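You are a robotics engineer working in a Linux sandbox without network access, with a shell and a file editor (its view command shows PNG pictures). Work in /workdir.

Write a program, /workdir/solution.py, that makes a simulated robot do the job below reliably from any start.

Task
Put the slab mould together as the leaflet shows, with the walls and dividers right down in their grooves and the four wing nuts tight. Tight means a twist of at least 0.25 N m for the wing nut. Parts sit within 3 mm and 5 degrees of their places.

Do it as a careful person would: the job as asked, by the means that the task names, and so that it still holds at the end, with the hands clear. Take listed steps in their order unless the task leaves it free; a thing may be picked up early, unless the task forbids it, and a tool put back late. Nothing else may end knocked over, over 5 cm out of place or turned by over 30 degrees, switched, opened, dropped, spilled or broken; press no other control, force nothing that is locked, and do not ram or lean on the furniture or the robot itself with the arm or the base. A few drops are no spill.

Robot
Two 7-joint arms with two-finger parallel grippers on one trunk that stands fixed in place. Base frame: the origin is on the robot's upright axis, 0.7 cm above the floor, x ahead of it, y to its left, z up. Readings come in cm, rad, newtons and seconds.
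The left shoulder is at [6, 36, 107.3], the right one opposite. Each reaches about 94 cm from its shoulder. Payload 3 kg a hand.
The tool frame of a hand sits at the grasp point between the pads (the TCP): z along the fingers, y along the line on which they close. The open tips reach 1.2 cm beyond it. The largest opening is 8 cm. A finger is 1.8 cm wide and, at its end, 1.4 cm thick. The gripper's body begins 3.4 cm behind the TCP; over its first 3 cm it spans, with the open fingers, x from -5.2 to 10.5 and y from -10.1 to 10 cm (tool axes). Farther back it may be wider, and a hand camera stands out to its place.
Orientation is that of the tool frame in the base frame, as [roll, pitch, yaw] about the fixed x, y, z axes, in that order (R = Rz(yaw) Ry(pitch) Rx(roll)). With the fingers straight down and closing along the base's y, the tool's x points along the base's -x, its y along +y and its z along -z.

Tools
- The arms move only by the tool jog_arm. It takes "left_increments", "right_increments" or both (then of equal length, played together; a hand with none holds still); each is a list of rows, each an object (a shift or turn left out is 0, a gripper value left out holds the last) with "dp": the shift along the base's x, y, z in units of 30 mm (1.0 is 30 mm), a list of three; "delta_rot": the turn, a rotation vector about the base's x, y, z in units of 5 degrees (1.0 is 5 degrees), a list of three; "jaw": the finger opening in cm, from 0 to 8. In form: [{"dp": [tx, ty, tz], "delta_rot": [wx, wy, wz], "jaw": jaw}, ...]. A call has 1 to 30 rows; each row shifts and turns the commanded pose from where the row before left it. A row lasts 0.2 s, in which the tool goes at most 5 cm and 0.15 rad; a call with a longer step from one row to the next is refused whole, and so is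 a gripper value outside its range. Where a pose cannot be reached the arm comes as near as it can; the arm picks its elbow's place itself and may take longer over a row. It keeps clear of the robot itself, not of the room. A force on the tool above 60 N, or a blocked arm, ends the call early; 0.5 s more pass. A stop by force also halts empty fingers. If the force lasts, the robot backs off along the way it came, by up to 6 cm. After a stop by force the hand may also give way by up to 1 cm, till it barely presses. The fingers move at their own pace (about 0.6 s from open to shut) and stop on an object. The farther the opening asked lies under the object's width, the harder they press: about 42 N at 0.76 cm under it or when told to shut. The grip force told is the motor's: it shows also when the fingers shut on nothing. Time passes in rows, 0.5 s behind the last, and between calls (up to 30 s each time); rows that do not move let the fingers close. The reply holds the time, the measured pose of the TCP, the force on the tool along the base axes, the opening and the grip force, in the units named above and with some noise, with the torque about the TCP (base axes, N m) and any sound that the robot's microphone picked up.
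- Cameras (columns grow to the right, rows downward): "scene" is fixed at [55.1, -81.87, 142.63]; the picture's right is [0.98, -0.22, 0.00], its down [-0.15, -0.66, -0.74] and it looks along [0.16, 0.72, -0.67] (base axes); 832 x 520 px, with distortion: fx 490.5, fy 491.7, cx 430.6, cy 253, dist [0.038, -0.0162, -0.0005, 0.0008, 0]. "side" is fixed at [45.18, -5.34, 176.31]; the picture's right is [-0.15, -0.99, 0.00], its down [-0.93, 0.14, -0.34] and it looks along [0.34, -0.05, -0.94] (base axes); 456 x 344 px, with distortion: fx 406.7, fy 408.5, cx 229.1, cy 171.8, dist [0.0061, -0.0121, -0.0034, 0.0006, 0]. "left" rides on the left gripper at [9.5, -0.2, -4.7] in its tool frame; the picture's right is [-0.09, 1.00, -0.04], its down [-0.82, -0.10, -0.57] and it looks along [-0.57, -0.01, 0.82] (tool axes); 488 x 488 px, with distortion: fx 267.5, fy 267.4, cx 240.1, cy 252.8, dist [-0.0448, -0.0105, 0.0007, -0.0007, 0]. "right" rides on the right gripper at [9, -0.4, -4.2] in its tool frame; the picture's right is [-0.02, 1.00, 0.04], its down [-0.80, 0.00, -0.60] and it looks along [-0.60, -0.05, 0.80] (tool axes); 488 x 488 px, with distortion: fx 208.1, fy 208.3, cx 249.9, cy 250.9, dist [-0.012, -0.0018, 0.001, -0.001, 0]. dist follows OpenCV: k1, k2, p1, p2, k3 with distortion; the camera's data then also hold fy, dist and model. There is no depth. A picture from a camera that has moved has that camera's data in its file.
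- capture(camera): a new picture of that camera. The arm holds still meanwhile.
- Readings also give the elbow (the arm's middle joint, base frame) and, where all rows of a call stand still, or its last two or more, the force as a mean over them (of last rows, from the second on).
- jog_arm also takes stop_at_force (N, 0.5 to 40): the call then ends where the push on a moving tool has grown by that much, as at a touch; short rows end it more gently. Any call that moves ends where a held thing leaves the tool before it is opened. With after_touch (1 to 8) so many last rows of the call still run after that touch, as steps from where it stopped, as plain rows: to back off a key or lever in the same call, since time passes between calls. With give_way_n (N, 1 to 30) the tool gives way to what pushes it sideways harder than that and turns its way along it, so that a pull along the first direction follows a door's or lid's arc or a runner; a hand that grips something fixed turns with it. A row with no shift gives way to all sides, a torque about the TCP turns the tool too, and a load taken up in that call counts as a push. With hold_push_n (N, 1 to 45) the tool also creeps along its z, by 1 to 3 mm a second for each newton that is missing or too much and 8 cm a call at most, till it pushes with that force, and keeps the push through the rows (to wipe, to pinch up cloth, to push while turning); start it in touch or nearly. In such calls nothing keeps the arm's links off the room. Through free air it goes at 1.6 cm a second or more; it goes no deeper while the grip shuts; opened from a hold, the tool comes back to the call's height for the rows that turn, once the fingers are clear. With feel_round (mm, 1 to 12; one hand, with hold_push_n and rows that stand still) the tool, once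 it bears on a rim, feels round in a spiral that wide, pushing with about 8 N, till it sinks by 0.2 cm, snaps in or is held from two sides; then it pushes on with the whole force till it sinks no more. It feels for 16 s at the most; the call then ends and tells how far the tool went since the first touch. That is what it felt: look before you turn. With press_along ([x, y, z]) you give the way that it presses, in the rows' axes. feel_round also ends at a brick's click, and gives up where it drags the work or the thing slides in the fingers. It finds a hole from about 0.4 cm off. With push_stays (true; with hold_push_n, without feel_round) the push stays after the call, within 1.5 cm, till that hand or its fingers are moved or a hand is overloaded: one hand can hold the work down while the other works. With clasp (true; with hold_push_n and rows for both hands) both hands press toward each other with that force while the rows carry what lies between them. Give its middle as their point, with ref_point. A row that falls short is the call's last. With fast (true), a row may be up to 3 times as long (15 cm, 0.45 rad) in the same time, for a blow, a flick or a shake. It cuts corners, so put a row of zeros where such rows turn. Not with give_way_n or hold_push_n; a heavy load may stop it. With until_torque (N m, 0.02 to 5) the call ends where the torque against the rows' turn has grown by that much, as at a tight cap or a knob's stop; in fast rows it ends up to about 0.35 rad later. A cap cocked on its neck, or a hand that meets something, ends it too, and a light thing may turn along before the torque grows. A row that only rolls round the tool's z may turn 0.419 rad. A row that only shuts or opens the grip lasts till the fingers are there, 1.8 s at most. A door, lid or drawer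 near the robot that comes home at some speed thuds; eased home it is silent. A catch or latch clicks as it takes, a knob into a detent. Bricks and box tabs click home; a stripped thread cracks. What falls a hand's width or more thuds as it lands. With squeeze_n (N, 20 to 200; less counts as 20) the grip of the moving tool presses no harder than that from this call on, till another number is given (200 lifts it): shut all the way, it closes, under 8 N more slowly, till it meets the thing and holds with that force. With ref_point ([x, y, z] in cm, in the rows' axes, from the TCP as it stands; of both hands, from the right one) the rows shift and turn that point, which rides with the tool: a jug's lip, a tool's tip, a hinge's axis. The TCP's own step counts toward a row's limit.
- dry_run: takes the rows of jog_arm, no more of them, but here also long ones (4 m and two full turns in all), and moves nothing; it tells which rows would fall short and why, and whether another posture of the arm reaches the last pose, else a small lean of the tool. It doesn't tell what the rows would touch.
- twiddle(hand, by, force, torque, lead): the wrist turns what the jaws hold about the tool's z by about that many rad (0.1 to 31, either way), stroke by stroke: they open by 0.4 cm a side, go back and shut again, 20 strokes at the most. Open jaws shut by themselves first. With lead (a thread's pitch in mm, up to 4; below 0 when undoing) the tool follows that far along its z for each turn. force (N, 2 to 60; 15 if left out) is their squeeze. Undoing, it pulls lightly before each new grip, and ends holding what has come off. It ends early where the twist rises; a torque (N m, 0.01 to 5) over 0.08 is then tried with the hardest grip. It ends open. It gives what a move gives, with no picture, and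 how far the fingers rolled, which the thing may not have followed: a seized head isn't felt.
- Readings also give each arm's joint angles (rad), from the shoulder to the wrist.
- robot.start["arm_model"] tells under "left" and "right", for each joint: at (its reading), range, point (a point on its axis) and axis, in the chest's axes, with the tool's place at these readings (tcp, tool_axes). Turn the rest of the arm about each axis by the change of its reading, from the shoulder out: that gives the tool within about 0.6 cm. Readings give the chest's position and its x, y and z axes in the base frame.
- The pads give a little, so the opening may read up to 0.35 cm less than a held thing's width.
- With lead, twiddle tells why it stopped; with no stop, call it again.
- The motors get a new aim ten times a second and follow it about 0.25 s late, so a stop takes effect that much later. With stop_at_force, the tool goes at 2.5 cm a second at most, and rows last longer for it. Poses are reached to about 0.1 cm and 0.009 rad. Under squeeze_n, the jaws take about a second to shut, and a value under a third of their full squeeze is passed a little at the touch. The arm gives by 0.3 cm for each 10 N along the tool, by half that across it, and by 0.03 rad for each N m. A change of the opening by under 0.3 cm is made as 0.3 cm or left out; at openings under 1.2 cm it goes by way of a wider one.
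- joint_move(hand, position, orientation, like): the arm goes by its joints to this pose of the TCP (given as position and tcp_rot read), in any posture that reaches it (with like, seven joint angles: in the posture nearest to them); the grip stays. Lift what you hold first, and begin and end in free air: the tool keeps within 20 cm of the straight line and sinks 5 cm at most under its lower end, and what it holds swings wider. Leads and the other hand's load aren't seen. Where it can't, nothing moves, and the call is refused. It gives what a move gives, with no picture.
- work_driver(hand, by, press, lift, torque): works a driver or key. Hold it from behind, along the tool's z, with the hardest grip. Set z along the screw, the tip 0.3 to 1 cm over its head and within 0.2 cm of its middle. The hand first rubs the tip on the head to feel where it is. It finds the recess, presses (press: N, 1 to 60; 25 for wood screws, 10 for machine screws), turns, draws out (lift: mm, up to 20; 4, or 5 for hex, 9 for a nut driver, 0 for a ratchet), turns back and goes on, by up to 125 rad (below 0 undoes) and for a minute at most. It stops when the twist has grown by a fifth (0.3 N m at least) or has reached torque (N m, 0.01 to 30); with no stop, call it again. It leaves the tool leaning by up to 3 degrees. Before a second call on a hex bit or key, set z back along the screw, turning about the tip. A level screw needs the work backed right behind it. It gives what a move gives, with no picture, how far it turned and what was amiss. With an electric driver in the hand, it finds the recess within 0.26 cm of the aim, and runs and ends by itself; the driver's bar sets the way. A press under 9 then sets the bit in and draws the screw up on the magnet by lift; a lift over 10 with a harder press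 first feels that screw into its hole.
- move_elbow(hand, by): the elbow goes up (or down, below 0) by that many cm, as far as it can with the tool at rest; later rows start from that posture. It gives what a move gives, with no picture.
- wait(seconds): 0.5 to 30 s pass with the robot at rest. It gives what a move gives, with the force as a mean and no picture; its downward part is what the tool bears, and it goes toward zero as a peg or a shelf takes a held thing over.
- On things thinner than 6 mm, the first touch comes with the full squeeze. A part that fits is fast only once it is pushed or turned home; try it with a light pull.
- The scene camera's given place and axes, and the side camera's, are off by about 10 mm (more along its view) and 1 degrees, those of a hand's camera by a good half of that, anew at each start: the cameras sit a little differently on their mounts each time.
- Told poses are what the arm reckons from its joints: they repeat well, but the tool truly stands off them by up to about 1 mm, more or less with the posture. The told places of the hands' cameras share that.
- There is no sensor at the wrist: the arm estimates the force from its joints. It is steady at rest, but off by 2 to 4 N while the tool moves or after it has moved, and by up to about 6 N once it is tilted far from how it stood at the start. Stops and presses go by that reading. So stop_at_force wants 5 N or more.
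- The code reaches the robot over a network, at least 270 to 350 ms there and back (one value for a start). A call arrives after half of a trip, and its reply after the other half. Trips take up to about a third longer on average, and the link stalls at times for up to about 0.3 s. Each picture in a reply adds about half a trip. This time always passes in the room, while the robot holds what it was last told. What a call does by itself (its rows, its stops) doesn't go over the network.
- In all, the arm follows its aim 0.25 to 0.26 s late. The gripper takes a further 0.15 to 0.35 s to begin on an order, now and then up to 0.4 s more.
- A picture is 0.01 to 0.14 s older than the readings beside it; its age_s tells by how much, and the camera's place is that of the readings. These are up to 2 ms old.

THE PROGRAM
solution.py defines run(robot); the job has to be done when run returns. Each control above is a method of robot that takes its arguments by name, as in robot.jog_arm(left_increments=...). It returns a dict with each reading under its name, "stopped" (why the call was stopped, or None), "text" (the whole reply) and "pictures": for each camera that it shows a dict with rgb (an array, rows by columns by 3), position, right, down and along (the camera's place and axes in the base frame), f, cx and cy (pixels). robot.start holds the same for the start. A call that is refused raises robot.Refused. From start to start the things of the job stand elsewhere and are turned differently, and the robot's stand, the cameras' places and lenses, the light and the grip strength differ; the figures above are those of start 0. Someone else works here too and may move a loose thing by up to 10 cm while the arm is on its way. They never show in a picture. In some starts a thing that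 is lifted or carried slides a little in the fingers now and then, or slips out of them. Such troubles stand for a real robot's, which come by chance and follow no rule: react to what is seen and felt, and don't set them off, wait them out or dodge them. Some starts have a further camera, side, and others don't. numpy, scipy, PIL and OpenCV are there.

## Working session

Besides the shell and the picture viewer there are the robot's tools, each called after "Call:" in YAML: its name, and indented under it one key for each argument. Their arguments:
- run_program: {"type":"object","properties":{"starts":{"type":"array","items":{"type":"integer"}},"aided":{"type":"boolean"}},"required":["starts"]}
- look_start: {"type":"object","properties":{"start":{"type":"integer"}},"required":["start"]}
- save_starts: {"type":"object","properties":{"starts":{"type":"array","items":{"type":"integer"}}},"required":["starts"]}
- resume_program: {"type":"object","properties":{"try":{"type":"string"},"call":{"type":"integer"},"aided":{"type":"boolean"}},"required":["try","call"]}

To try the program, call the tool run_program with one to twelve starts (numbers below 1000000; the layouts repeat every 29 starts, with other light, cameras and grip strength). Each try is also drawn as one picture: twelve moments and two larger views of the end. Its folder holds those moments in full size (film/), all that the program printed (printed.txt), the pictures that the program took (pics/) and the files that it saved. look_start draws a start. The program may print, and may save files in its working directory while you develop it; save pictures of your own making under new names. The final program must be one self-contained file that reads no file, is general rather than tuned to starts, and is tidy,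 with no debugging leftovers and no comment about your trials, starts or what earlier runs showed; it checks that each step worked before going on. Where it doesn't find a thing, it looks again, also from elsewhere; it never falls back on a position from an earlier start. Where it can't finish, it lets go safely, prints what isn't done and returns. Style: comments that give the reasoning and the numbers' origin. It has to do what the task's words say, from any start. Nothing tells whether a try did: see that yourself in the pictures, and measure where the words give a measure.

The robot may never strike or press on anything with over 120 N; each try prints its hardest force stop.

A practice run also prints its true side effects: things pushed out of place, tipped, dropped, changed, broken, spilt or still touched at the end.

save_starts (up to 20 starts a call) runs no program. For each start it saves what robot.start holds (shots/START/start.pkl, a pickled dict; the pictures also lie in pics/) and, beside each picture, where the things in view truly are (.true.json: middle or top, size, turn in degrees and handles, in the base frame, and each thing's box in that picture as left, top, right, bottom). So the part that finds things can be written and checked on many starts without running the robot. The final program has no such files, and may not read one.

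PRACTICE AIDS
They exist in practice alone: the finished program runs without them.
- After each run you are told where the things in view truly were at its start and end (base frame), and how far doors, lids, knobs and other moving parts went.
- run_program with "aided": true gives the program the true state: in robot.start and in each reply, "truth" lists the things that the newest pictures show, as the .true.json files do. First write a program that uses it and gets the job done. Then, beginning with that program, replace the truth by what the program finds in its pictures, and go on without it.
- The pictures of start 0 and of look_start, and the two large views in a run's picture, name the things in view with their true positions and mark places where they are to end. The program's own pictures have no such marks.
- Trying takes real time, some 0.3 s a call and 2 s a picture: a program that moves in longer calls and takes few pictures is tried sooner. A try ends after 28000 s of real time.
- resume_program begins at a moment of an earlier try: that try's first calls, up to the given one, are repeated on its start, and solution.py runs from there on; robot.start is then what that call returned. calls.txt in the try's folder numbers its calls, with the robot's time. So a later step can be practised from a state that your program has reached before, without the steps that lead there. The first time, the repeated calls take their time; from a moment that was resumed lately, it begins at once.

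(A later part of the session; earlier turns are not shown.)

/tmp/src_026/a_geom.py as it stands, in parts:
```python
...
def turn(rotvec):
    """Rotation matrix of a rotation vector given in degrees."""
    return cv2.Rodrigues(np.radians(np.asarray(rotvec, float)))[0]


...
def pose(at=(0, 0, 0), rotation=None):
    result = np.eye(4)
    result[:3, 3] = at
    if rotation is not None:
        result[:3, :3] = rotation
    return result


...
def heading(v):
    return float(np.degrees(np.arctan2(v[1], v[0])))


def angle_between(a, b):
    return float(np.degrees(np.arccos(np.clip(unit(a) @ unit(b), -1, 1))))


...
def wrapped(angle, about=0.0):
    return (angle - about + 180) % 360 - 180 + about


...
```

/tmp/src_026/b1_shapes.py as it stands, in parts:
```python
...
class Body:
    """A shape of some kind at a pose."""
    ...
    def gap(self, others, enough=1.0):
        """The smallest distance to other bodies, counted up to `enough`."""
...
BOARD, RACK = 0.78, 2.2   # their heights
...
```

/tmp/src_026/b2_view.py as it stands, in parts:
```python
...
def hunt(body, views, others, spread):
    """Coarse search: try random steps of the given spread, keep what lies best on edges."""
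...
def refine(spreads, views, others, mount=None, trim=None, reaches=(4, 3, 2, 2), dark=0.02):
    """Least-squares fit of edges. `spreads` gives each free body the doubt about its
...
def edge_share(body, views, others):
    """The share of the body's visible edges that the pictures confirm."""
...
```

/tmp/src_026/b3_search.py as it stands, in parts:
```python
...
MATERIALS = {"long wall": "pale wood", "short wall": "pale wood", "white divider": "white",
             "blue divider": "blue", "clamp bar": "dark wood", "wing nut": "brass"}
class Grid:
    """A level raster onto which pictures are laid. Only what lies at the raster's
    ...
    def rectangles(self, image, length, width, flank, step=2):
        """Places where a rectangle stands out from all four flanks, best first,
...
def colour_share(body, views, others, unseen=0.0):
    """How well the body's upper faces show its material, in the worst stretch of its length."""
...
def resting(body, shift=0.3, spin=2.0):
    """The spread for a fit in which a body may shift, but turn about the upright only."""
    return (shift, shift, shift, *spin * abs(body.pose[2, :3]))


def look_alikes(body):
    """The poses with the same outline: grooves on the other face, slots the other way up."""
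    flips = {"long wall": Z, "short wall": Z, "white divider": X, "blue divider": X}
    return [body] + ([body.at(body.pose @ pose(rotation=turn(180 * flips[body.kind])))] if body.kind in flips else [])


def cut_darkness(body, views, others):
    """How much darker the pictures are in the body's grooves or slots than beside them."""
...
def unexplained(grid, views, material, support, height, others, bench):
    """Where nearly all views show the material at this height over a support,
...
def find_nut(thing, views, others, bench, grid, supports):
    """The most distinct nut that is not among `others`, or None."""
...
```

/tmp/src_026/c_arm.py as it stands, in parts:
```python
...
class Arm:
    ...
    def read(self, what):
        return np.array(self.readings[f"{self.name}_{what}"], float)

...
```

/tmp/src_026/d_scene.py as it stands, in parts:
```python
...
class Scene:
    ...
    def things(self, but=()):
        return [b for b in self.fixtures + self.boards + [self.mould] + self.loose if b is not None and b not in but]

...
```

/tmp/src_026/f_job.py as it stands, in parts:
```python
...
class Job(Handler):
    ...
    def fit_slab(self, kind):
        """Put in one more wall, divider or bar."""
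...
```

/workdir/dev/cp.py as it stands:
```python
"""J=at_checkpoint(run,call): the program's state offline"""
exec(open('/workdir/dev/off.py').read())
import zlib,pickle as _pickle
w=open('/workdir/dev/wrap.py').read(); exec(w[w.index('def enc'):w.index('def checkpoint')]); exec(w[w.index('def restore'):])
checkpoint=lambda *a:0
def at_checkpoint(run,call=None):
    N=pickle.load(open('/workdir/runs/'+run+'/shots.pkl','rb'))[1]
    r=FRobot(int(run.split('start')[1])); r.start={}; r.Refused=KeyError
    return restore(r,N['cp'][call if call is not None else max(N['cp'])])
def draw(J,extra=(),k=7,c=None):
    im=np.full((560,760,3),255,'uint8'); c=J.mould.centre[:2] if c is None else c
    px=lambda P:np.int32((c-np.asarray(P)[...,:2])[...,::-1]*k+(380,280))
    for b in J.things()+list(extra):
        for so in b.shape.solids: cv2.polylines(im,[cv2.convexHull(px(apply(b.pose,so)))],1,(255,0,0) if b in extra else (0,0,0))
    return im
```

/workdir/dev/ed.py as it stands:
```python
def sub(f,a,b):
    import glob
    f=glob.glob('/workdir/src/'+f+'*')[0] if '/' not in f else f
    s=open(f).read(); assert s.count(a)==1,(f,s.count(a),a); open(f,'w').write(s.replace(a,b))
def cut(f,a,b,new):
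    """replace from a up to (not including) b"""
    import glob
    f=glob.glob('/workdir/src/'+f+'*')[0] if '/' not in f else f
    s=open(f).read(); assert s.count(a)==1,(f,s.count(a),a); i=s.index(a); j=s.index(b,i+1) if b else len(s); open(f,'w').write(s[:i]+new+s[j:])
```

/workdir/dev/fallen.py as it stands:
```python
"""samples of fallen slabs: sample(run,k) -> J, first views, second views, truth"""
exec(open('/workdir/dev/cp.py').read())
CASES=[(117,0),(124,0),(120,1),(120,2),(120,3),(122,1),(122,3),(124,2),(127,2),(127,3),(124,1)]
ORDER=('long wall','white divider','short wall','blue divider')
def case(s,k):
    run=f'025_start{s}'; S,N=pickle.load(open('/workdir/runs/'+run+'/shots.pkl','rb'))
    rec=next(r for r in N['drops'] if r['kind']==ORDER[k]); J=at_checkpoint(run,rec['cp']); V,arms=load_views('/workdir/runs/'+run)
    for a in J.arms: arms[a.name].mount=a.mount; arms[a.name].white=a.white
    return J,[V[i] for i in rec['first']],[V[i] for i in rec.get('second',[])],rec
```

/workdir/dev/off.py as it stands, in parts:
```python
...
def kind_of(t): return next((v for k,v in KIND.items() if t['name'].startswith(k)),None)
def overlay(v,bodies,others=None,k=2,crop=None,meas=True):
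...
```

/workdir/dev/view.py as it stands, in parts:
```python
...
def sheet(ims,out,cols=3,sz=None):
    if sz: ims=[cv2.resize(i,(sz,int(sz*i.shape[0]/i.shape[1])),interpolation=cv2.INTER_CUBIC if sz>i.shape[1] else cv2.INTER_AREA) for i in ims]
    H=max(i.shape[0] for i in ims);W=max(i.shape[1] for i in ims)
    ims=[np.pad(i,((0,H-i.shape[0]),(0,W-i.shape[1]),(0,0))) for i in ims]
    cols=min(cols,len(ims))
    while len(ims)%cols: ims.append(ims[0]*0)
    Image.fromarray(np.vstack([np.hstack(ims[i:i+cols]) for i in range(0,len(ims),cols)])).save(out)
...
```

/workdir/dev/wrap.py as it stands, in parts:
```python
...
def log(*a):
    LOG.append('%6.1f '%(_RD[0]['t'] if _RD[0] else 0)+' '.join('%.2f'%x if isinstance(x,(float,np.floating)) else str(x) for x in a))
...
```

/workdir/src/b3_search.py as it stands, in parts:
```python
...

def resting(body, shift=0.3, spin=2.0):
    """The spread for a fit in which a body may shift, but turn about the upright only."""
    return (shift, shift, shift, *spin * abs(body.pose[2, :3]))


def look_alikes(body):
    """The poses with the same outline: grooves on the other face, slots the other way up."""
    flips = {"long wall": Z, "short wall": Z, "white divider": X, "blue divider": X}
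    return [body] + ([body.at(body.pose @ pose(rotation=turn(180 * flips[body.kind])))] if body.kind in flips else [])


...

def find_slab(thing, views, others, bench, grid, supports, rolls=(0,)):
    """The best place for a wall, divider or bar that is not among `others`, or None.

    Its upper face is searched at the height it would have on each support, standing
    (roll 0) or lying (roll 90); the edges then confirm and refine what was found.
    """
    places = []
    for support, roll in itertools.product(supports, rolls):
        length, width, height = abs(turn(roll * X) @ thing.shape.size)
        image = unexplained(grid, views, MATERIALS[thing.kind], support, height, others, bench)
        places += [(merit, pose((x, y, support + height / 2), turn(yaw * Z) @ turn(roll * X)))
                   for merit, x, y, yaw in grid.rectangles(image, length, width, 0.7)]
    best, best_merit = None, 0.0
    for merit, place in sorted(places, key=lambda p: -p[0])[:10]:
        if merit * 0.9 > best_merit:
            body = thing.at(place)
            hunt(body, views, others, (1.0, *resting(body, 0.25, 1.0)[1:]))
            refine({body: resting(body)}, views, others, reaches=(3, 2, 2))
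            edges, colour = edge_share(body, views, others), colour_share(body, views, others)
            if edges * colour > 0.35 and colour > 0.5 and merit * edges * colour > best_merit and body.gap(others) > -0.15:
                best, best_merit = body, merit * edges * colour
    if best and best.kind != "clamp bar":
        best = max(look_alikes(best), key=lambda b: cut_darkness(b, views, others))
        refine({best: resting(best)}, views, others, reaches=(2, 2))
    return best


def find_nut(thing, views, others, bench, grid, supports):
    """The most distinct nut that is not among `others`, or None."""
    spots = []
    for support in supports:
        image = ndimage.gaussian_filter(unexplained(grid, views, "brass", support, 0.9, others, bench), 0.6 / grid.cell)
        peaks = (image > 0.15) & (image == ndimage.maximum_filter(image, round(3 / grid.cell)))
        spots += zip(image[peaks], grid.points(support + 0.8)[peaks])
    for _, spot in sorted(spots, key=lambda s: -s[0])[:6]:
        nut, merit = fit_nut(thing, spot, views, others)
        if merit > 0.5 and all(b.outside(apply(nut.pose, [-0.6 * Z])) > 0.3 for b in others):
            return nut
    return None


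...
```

View /workdir/dev/v.png

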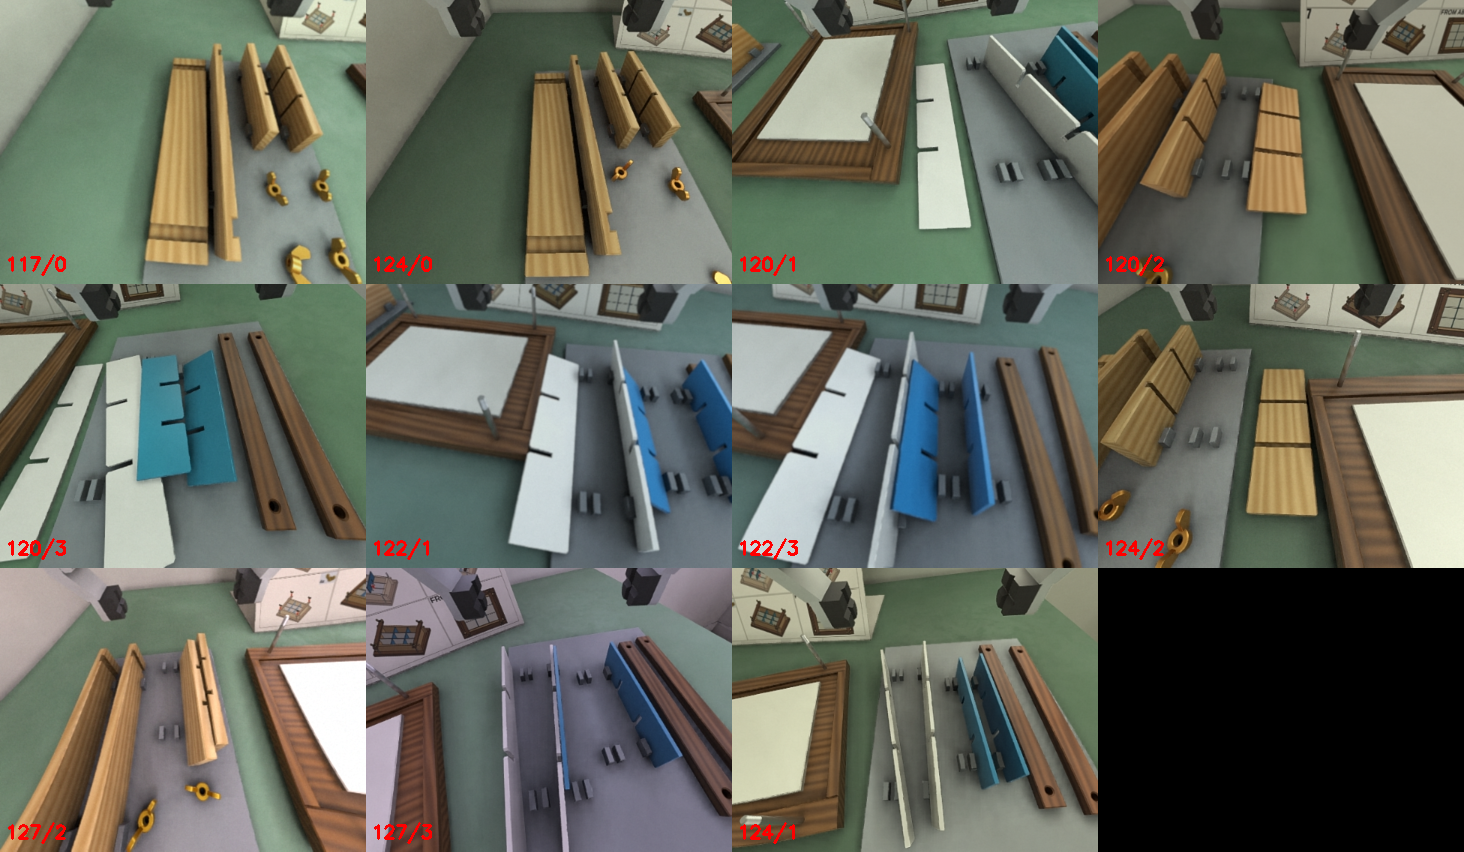

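```bash
cd /workdir && python3 - <<'EOF'
exec(open('dev/ed.py').read())
cut('b3_','def resting(body','def look_alikes','')
cut('b3_','def find_slab(','def find_nut(','''def fit_slab(body, views, others, askew=False):
    """The wall, divider or bar moved onto its edges, and how well it then fits."""
    body = body.at(body.pose)
    hunt(body, views, others, (1, 0.5, 0.5, 8, 2, 2) if askew else (1, 0.25, 0.25, 0, 0, 1))
    refine({body: (0.3, 0.3, 0.3, 3 * askew, askew, 2)}, views, others, reaches=(3, 2, 2))
    colour = colour_share(body, views, others)
    return body, edge_share(body, views, others) * colour * (colour > 0.5 and body.gap(others) > -0.15)


def right_way_round(body, views, others):
    return max(look_alikes(body), key=lambda b: cut_darkness(b, views, others)) if body.kind != "clamp bar" else body


def find_slab(thing, views, others, bench, grid, supports):
    """The best place for a standing wall, divider or bar that is not among `others`, or None.

    Its upper face is searched at the height it would have on each support; the edges
    then confirm and refine what was found.
    """
    places, (length, width, height) = [], thing.shape.size
    for support in supports:
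        image = unexplained(grid, views, MATERIALS[thing.kind], support, height, others, bench)
        places += [(merit, pose((x, y, support + height / 2), turn(yaw * Z)))
                   for merit, x, y, yaw in grid.rectangles(image, length, width, 0.7)]
    best, best_merit = None, 0.0
    for merit, place in sorted(places, key=lambda p: -p[0]):
        if merit * 0.9 > best_merit:
            body, fit = fit_slab(thing.at(place), views, others)
            if fit > 0.35 and merit * fit > best_merit:
                best, best_merit = body, merit * fit
    return best and right_way_round(best, views, others)


def find_fallen(thing, views, others, bench, grid):
    """Like find_slab, for one that lies or leans anyhow, up to the height of the mould."""
    places, (length, _, height) = [], thing.shape.size
    for level in bench.height + np.arange(0.4, 9, 0.8):
        image = unexplained(grid, views, MATERIALS[thing.kind], level, 0.1, others, bench)
        places += [(merit, np.array((x, y, level)), yaw) for width in (0.9 * height, 0.4 * height)
                   for merit, x, y, yaw in grid.rectangles(image, length, width, 0.7, step=4)]
    tried, fits = [], [(None, 0.4)]
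    for _, at, yaw in sorted(places, key=lambda p: -p[0]):
        if len(tried) < 4 and all(np.linalg.norm(at - other) > 1.5 for other in tried):
            tried.append(at)
            fits += [fit_slab(thing.at(pose(at, turn(yaw * Z) @ turn(roll * X))), views, others, True)
                     for roll in range(0, 180, 18)]
            log('   place',round(_,2),at,yaw,np.array([f[1] for f in fits[-10:]]).round(2)) #D
    best = max(fits, key=lambda f: f[1])[0]
    return best and right_way_round(best, views, others)


''')
EOF
cat > dev/tfall.py <<'EOF'
exec(open('/workdir/dev/fallen.py').read())
ims=[]; half=int(sys.argv[1]); out={}
if len(sys.argv)<3: log=lambda *a:0
for s,k in CASES[half::2]:
    J,a,b,rec=case(s,k); V=a[1:]; t0=time.process_time(); grid=Grid((72, 0), (32, 72), 0.25)
    thing=Body(rec['kind'],J.shapes[rec['kind']],None)
    st=find_slab(thing,V,J.things(),J.bench,grid,J.bench.height+np.array([0,BOARD]))
    f=find_fallen(thing,V,J.things(),J.bench,grid)
    T=[t for t in rec['truth'] if kind_of(t)==rec['kind'] and all(np.linalg.norm(o.centre-t['centre'])>1 for o in J.loose)]
    if f:
        t=min(T,key=lambda t:np.linalg.norm(f.centre-t['centre']))
        print(s,k,len(V),'std',st and st.centre,'err',(f.centre-t['centre']).round(2),'yaw',round(wrapped(2*(heading(f.pose[:3,0])-t['yaw']))/2),'tilt',round(angle_between(f.pose[:3,2],Z)),t['tilt'],'yup',f.pose[2,1].round(1),'edge',[round(float(edge_share(x,V,J.things())),2) for x in look_alikes(f)],'cut',[round(float(cut_darkness(x,V,J.things())),2) for x in look_alikes(f)],'cpu',round(time.process_time()-t0),flush=True)
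    else: print(s,k,len(V),'std',st and st.centre,'NONE',T[0]['centre'],flush=True)
EOF
cat > dev/two.sh <<'EOF'
#!/bin/bash
f=$1; shift; (OMP_NUM_THREADS=1 python3 $f 0 "$@" > /tmp/o1 2>&1 &  OMP_NUM_THREADS=1 python3 $f 1 "$@" > /tmp/o2 2>&1; wait); cat /tmp/o1 /tmp/o2 | sed 's/array//g; s/np.float64//g'
EOF
chmod +x dev/two.sh; dev/two.sh dev/tfall.py v
```

```text
   place 0.71 [76.138 28.662 78.388] 172 [0.   0.   0.39 0.4  0.82 0.82 0.   0.73 0.   0.28]
   place 0.57 [74.162 29.01  79.988] 172 [0.   0.   0.   0.   0.29 0.26 0.3  0.   0.   0.  ]
   place 0.52 [76.757 28.684 79.988] 176 [0.   0.   0.22 0.24 0.   0.   0.22 0.27 0.27 0.  ]
   place 0.48 [77.863 29.085 81.588] 172 [0. 0. 0. 0. 0. 0. 0. 0. 0. 0.]
117 0 3 std None err [0.01 0.12 0.01] yaw 0 tilt 87 90 yup 1.0 edge [0.82, 0.78] cut [0.34, -0.09] cpu 8
   place 0.90 [ 72.    -12.25   76.143] 0 [0.   0.   0.   0.47 0.71 0.71 0.71 0.   0.   0.  ]
   place 0.72 [ 70.25  -13.     77.743] 0 [0. 0. 0. 0. 0. 0. 0. 0. 0. 0.]
   place 0.66 [ 72.889 -12.812  77.743] 4 [0. 0. 0. 0. 0. 0. 0. 0. 0. 0.]
   place 0.63 [ 74.25  -14.125  80.143] 0 [0. 0. 0. 0. 0. 0. 0. 0. 0. 0.]
120 1 3 std None err [ 0.06  0.08 -0.06] yaw 0 tilt 91 90 yup -1.0 edge [0.87, 0.73] cut [2.25, 0.07] cpu 8
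   place 0.78 [ 73.    -24.75   78.543] 0 [0. 0. 0. 0. 0. 0. 0. 0. 0. 0.]
   place 0.63 [ 72.523 -29.867  77.743] 176 [0.   0.21 0.   0.   0.   0.29 0.49 0.   0.   0.17]
   place 0.62 [ 73.234 -24.345  76.943] 4 [0. 0. 0. 0. 0. 0. 0. 0. 0. 0.]
   place 0.52 [ 71.504 -25.789  80.143] 4 [0. 0. 0. 0. 0. 0. 0. 0. 0. 0.]
120 3 3 std None err [0.01 0.21 0.14] yaw 0 tilt 71 58 yup -0.9 edge [0.66, 0.52] cut [1.4, 0.04] cpu 4
   place 0.80 [ 77.517 -28.136  77.902] 20 [0.   0.   0.   0.17 0.18 0.   0.   0.28 0.6  0.18]
   place 0.74 [ 77.517 -27.886  76.302] 20 [0.75 0.45 0.   0.   0.   0.26 0.   0.59 0.59 0.6 ]
   place 0.67 [ 79.623 -32.2    78.702] 16 [0.89 0.45 0.08 0.   0.   0.   0.   0.   0.   0.  ]
   place 0.63 [ 77.416 -27.603  74.702] 20 [0.   0.   0.   0.   0.   0.   0.   0.58 0.58 0.6 ]
122 3 3 std [ 79.449 -31.945  76.505] err [-0.06  0.16  0.13] yaw 0 tilt 1 0 yup 0.0 edge [0.89, 0.77] cut [0.6, 0.05] cpu 4
   place 0.49 [82.051 27.679 79.424] 8 [0.24 0.   0.   0.   0.   0.   0.   0.   0.   0.  ]
   place 0.47 [81.988 27.626 77.824] 8 [0. 0. 0. 0. 0. 0. 0. 0. 0. 0.]
   place 0.47 [81.98  27.497 81.024] 8 [0.   0.25 0.22 0.   0.   0.   0.   0.   0.   0.  ]
   place 0.45 [81.03  15.    77.024] 4 [0. 0. 0. 0. 0. 0. 0. 0. 0. 0.]
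127 2 3 std None NONE [81.8, 27.1, 78.4]
   place 0.31 [ 73.799 -13.894  79.896] 4 [0. 0. 0. 0. 0. 0. 0. 0. 0. 0.]
   place 0.30 [77.357  0.003 76.696] 160 [0. 0. 0. 0. 0. 0. 0. 0. 0. 0.]
   place 0.30 [75.008  0.859 76.696] 160 [0. 0. 0. 0. 0. 0. 0. 0. 0. 0.]
   place 0.30 [72.659  1.714 76.696] 160 [0. 0. 0. 0. 0. 0. 0. 0. 0. 0.]
124 1 3 std None NONE [75.1, -17.8, 76.9]
   place 0.61 [71.668 46.297 77.496] 8 [0.   0.29 0.37 0.   0.   0.85 0.85 0.4  0.   0.2 ]
   place 0.48 [72.74  46.642 79.096] 8 [0.   0.   0.   0.   0.24 0.   0.   0.28 0.   0.  ]
   place 0.48 [70.264 46.294 79.096] 8 [0.   0.   0.   0.   0.   0.23 0.33 0.   0.   0.  ]
   place 0.42 [70.666 45.832 75.096] 8 [0.   0.   0.   0.   0.   0.44 0.   0.   0.   0.  ]
124 0 3 std None err [ 0.02 -0.03  0.01] yaw 0 tilt 93 90 yup 1.0 edge [0.85, 0.81] cut [0.39, -0.03] cpu 8
   place 0.84 [84.243 21.194 76.943] 172 [0.   0.   0.47 0.82 0.82 0.82 0.82 0.   0.   0.  ]
   place 0.69 [84.194 19.777 75.343] 168 [0.   0.   0.   0.58 0.82 0.82 0.61 0.   0.   0.  ]
   place 0.61 [84.576 21.685 78.543] 172 [0.   0.   0.   0.45 0.42 0.81 0.   0.   0.   0.  ]
   place 0.59 [85.451 22.31  80.143] 172 [0.   0.   0.   0.16 0.   0.   0.   0.   0.   0.  ]
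120 2 3 std None err [-0.01 -0.05  0.07] yaw 0 tilt 76 102 yup 1.0 edge [0.82, 0.76] cut [0.79, -0.17] cpu 7
   place 0.80 [ 74.915 -19.659  77.102] 16 [0.16 0.   0.   0.25 0.26 0.69 0.71 0.65 0.6  0.18]
   place 0.80 [ 74.631 -19.201  75.502] 16 [0.   0.   0.   0.   0.   0.71 0.71 0.7  0.7  0.  ]
   place 0.70 [ 73.366 -20.406  77.902] 20 [0.   0.12 0.16 0.21 0.17 0.65 0.35 0.16 0.19 0.  ]
   place 0.65 [ 75.732 -19.995  78.702] 16 [0.   0.   0.   0.19 0.22 0.   0.2  0.   0.   0.  ]
122 1 3 std [ 77.041 -25.5    76.401] err [0.07 0.26 0.15] yaw 0 tilt 72 72 yup -1.0 edge [0.85, 0.74] cut [2.33, 0.02] cpu 8
   place 0.74 [77.786 25.324 75.096] 4 [0.   0.   0.   0.52 0.82 0.82 0.81 0.81 0.   0.  ]
   place 0.59 [78.287 26.23  76.696] 4 [0.   0.   0.   0.22 0.23 0.   0.47 0.23 0.   0.  ]
   place 0.45 [79.152 27.27  78.296] 4 [0. 0. 0. 0. 0. 0. 0. 0. 0. 0.]
   place 0.42 [76.5   27.125 78.296] 0 [0. 0. 0. 0. 0. 0. 0. 0. 0. 0.]
124 2 3 std None err [-0.01  0.01 -0.01] yaw 0 tilt 93 90 yup 1.0 edge [0.82, 0.75] cut [0.89, -0.02] cpu 7
   place 0.45 [ 81.227 -24.415  81.024] 160 [0.39 0.32 0.   0.   0.   0.   0.   0.   0.   0.  ]
   place 0.25 [ 79.564 -32.277  81.024] 168 [0. 0. 0. 0. 0. 0. 0. 0. 0. 0.]
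   place 0.23 [ 83.398 -25.308  81.824] 172 [0. 0. 0. 0. 0. 0. 0. 0. 0. 0.]
   place 0.20 [ 85.198 -25.196  81.024] 176 [0. 0. 0. 0. 0. 0. 0. 0. 0. 0.]
127 3 3 std [ 81.228 -24.199  78.607] NONE [81.2, -24.3, 78.7]
```

```bash
cd /workdir && cat > /tmp/t1.py <<'EOF'
exec(open('/workdir/dev/fallen.py').read())
ims=[]
for s,k in ((127,2),(124,1),(122,3)):
    J,a,b,rec=case(s,k); V=a[1:]
    t=[t for t in rec['truth'] if kind_of(t)==rec['kind'] and all(np.linalg.norm(o.centre-t['centre'])>1 for o in J.loose)][0]
    print([(o.kind[:7],(o.centre-min((u['centre'] for u in rec['truth']),key=lambda c:np.linalg.norm(o.centre-c))).round(1)) for o in J.loose if np.linalg.norm(o.centre-t['centre'])<11])
    R=[]
    for sg in (1,-1):
        b0=Body(rec['kind'],J.shapes[rec['kind']],pose(t['centre'],turn(t['yaw']*Z)@turn(sg*t['tilt']*X)))
        f,q=fit_slab(b0,V,J.things(),True); R.append((edge_share(f,V,J.things()),f))
        print(s,k,sg,q,f.centre-t['centre'],angle_between(f.pose[:3,2],Z),edge_share(f,V,J.things()),colour_share(f,V,J.things()),f.gap(J.things()))
    f=max(R,key=lambda r:r[0])[1]
    if s!=122: ims+=[overlay(v,[f],J.things(),k=1) for v in V]
sheet(ims,'/workdir/dev/v.png',3)
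EOF
python3 /tmp/t1.py
```

```text
[('long wa', array([-0. ,  0. , -0.1])), ('short w', array([ 0. ,  0.3, -0.1])), ('wing nu', array([0.1, 0. , 0. ]))]
127 2 1 0.0 [ 0.047  0.099 -0.056] 19.81755504640625 0.7973421926910299 1.0 -0.23228746438305287
127 2 -1 0.0 [ 0.045  0.101 -0.05 ] 19.790366738967112 0.8039867109634552 1.0 -0.23484905353900293
[('white d', array([-0.1, -0. , -0.1])), ('blue di', array([-0.1,  0. , -0. ])), ('blue di', array([-0. , -0. , -0.1]))]
124 1 1 0.0 [-0.002 -0.381  0.027] 4.471964054225238 0.798804780876494 0.9607843137254902 -0.18378621857023275
124 1 -1 0.0 [ 0.001 -0.381  0.027] 4.474353075906241 0.8007968127490039 0.9607843137254902 -0.18409086992948537
[('clamp b', array([-0.1, -0.2, -0.1])), ('white d', array([-1.8, -0.1,  0.2])), ('blue di', array([ 1.2, -2.7,  0.3]))]
122 3 1 0.0 [ 0.066  0.415 -0.555] 80.03153948438182 0.3006535947712418 0.803921568627451 -0.16250753654728511
122 3 -1 0.7623529411764706 [-0.061  0.195  0.079] 40.71932969722801 0.7623529411764706 1.0 0.12902637450855403
```

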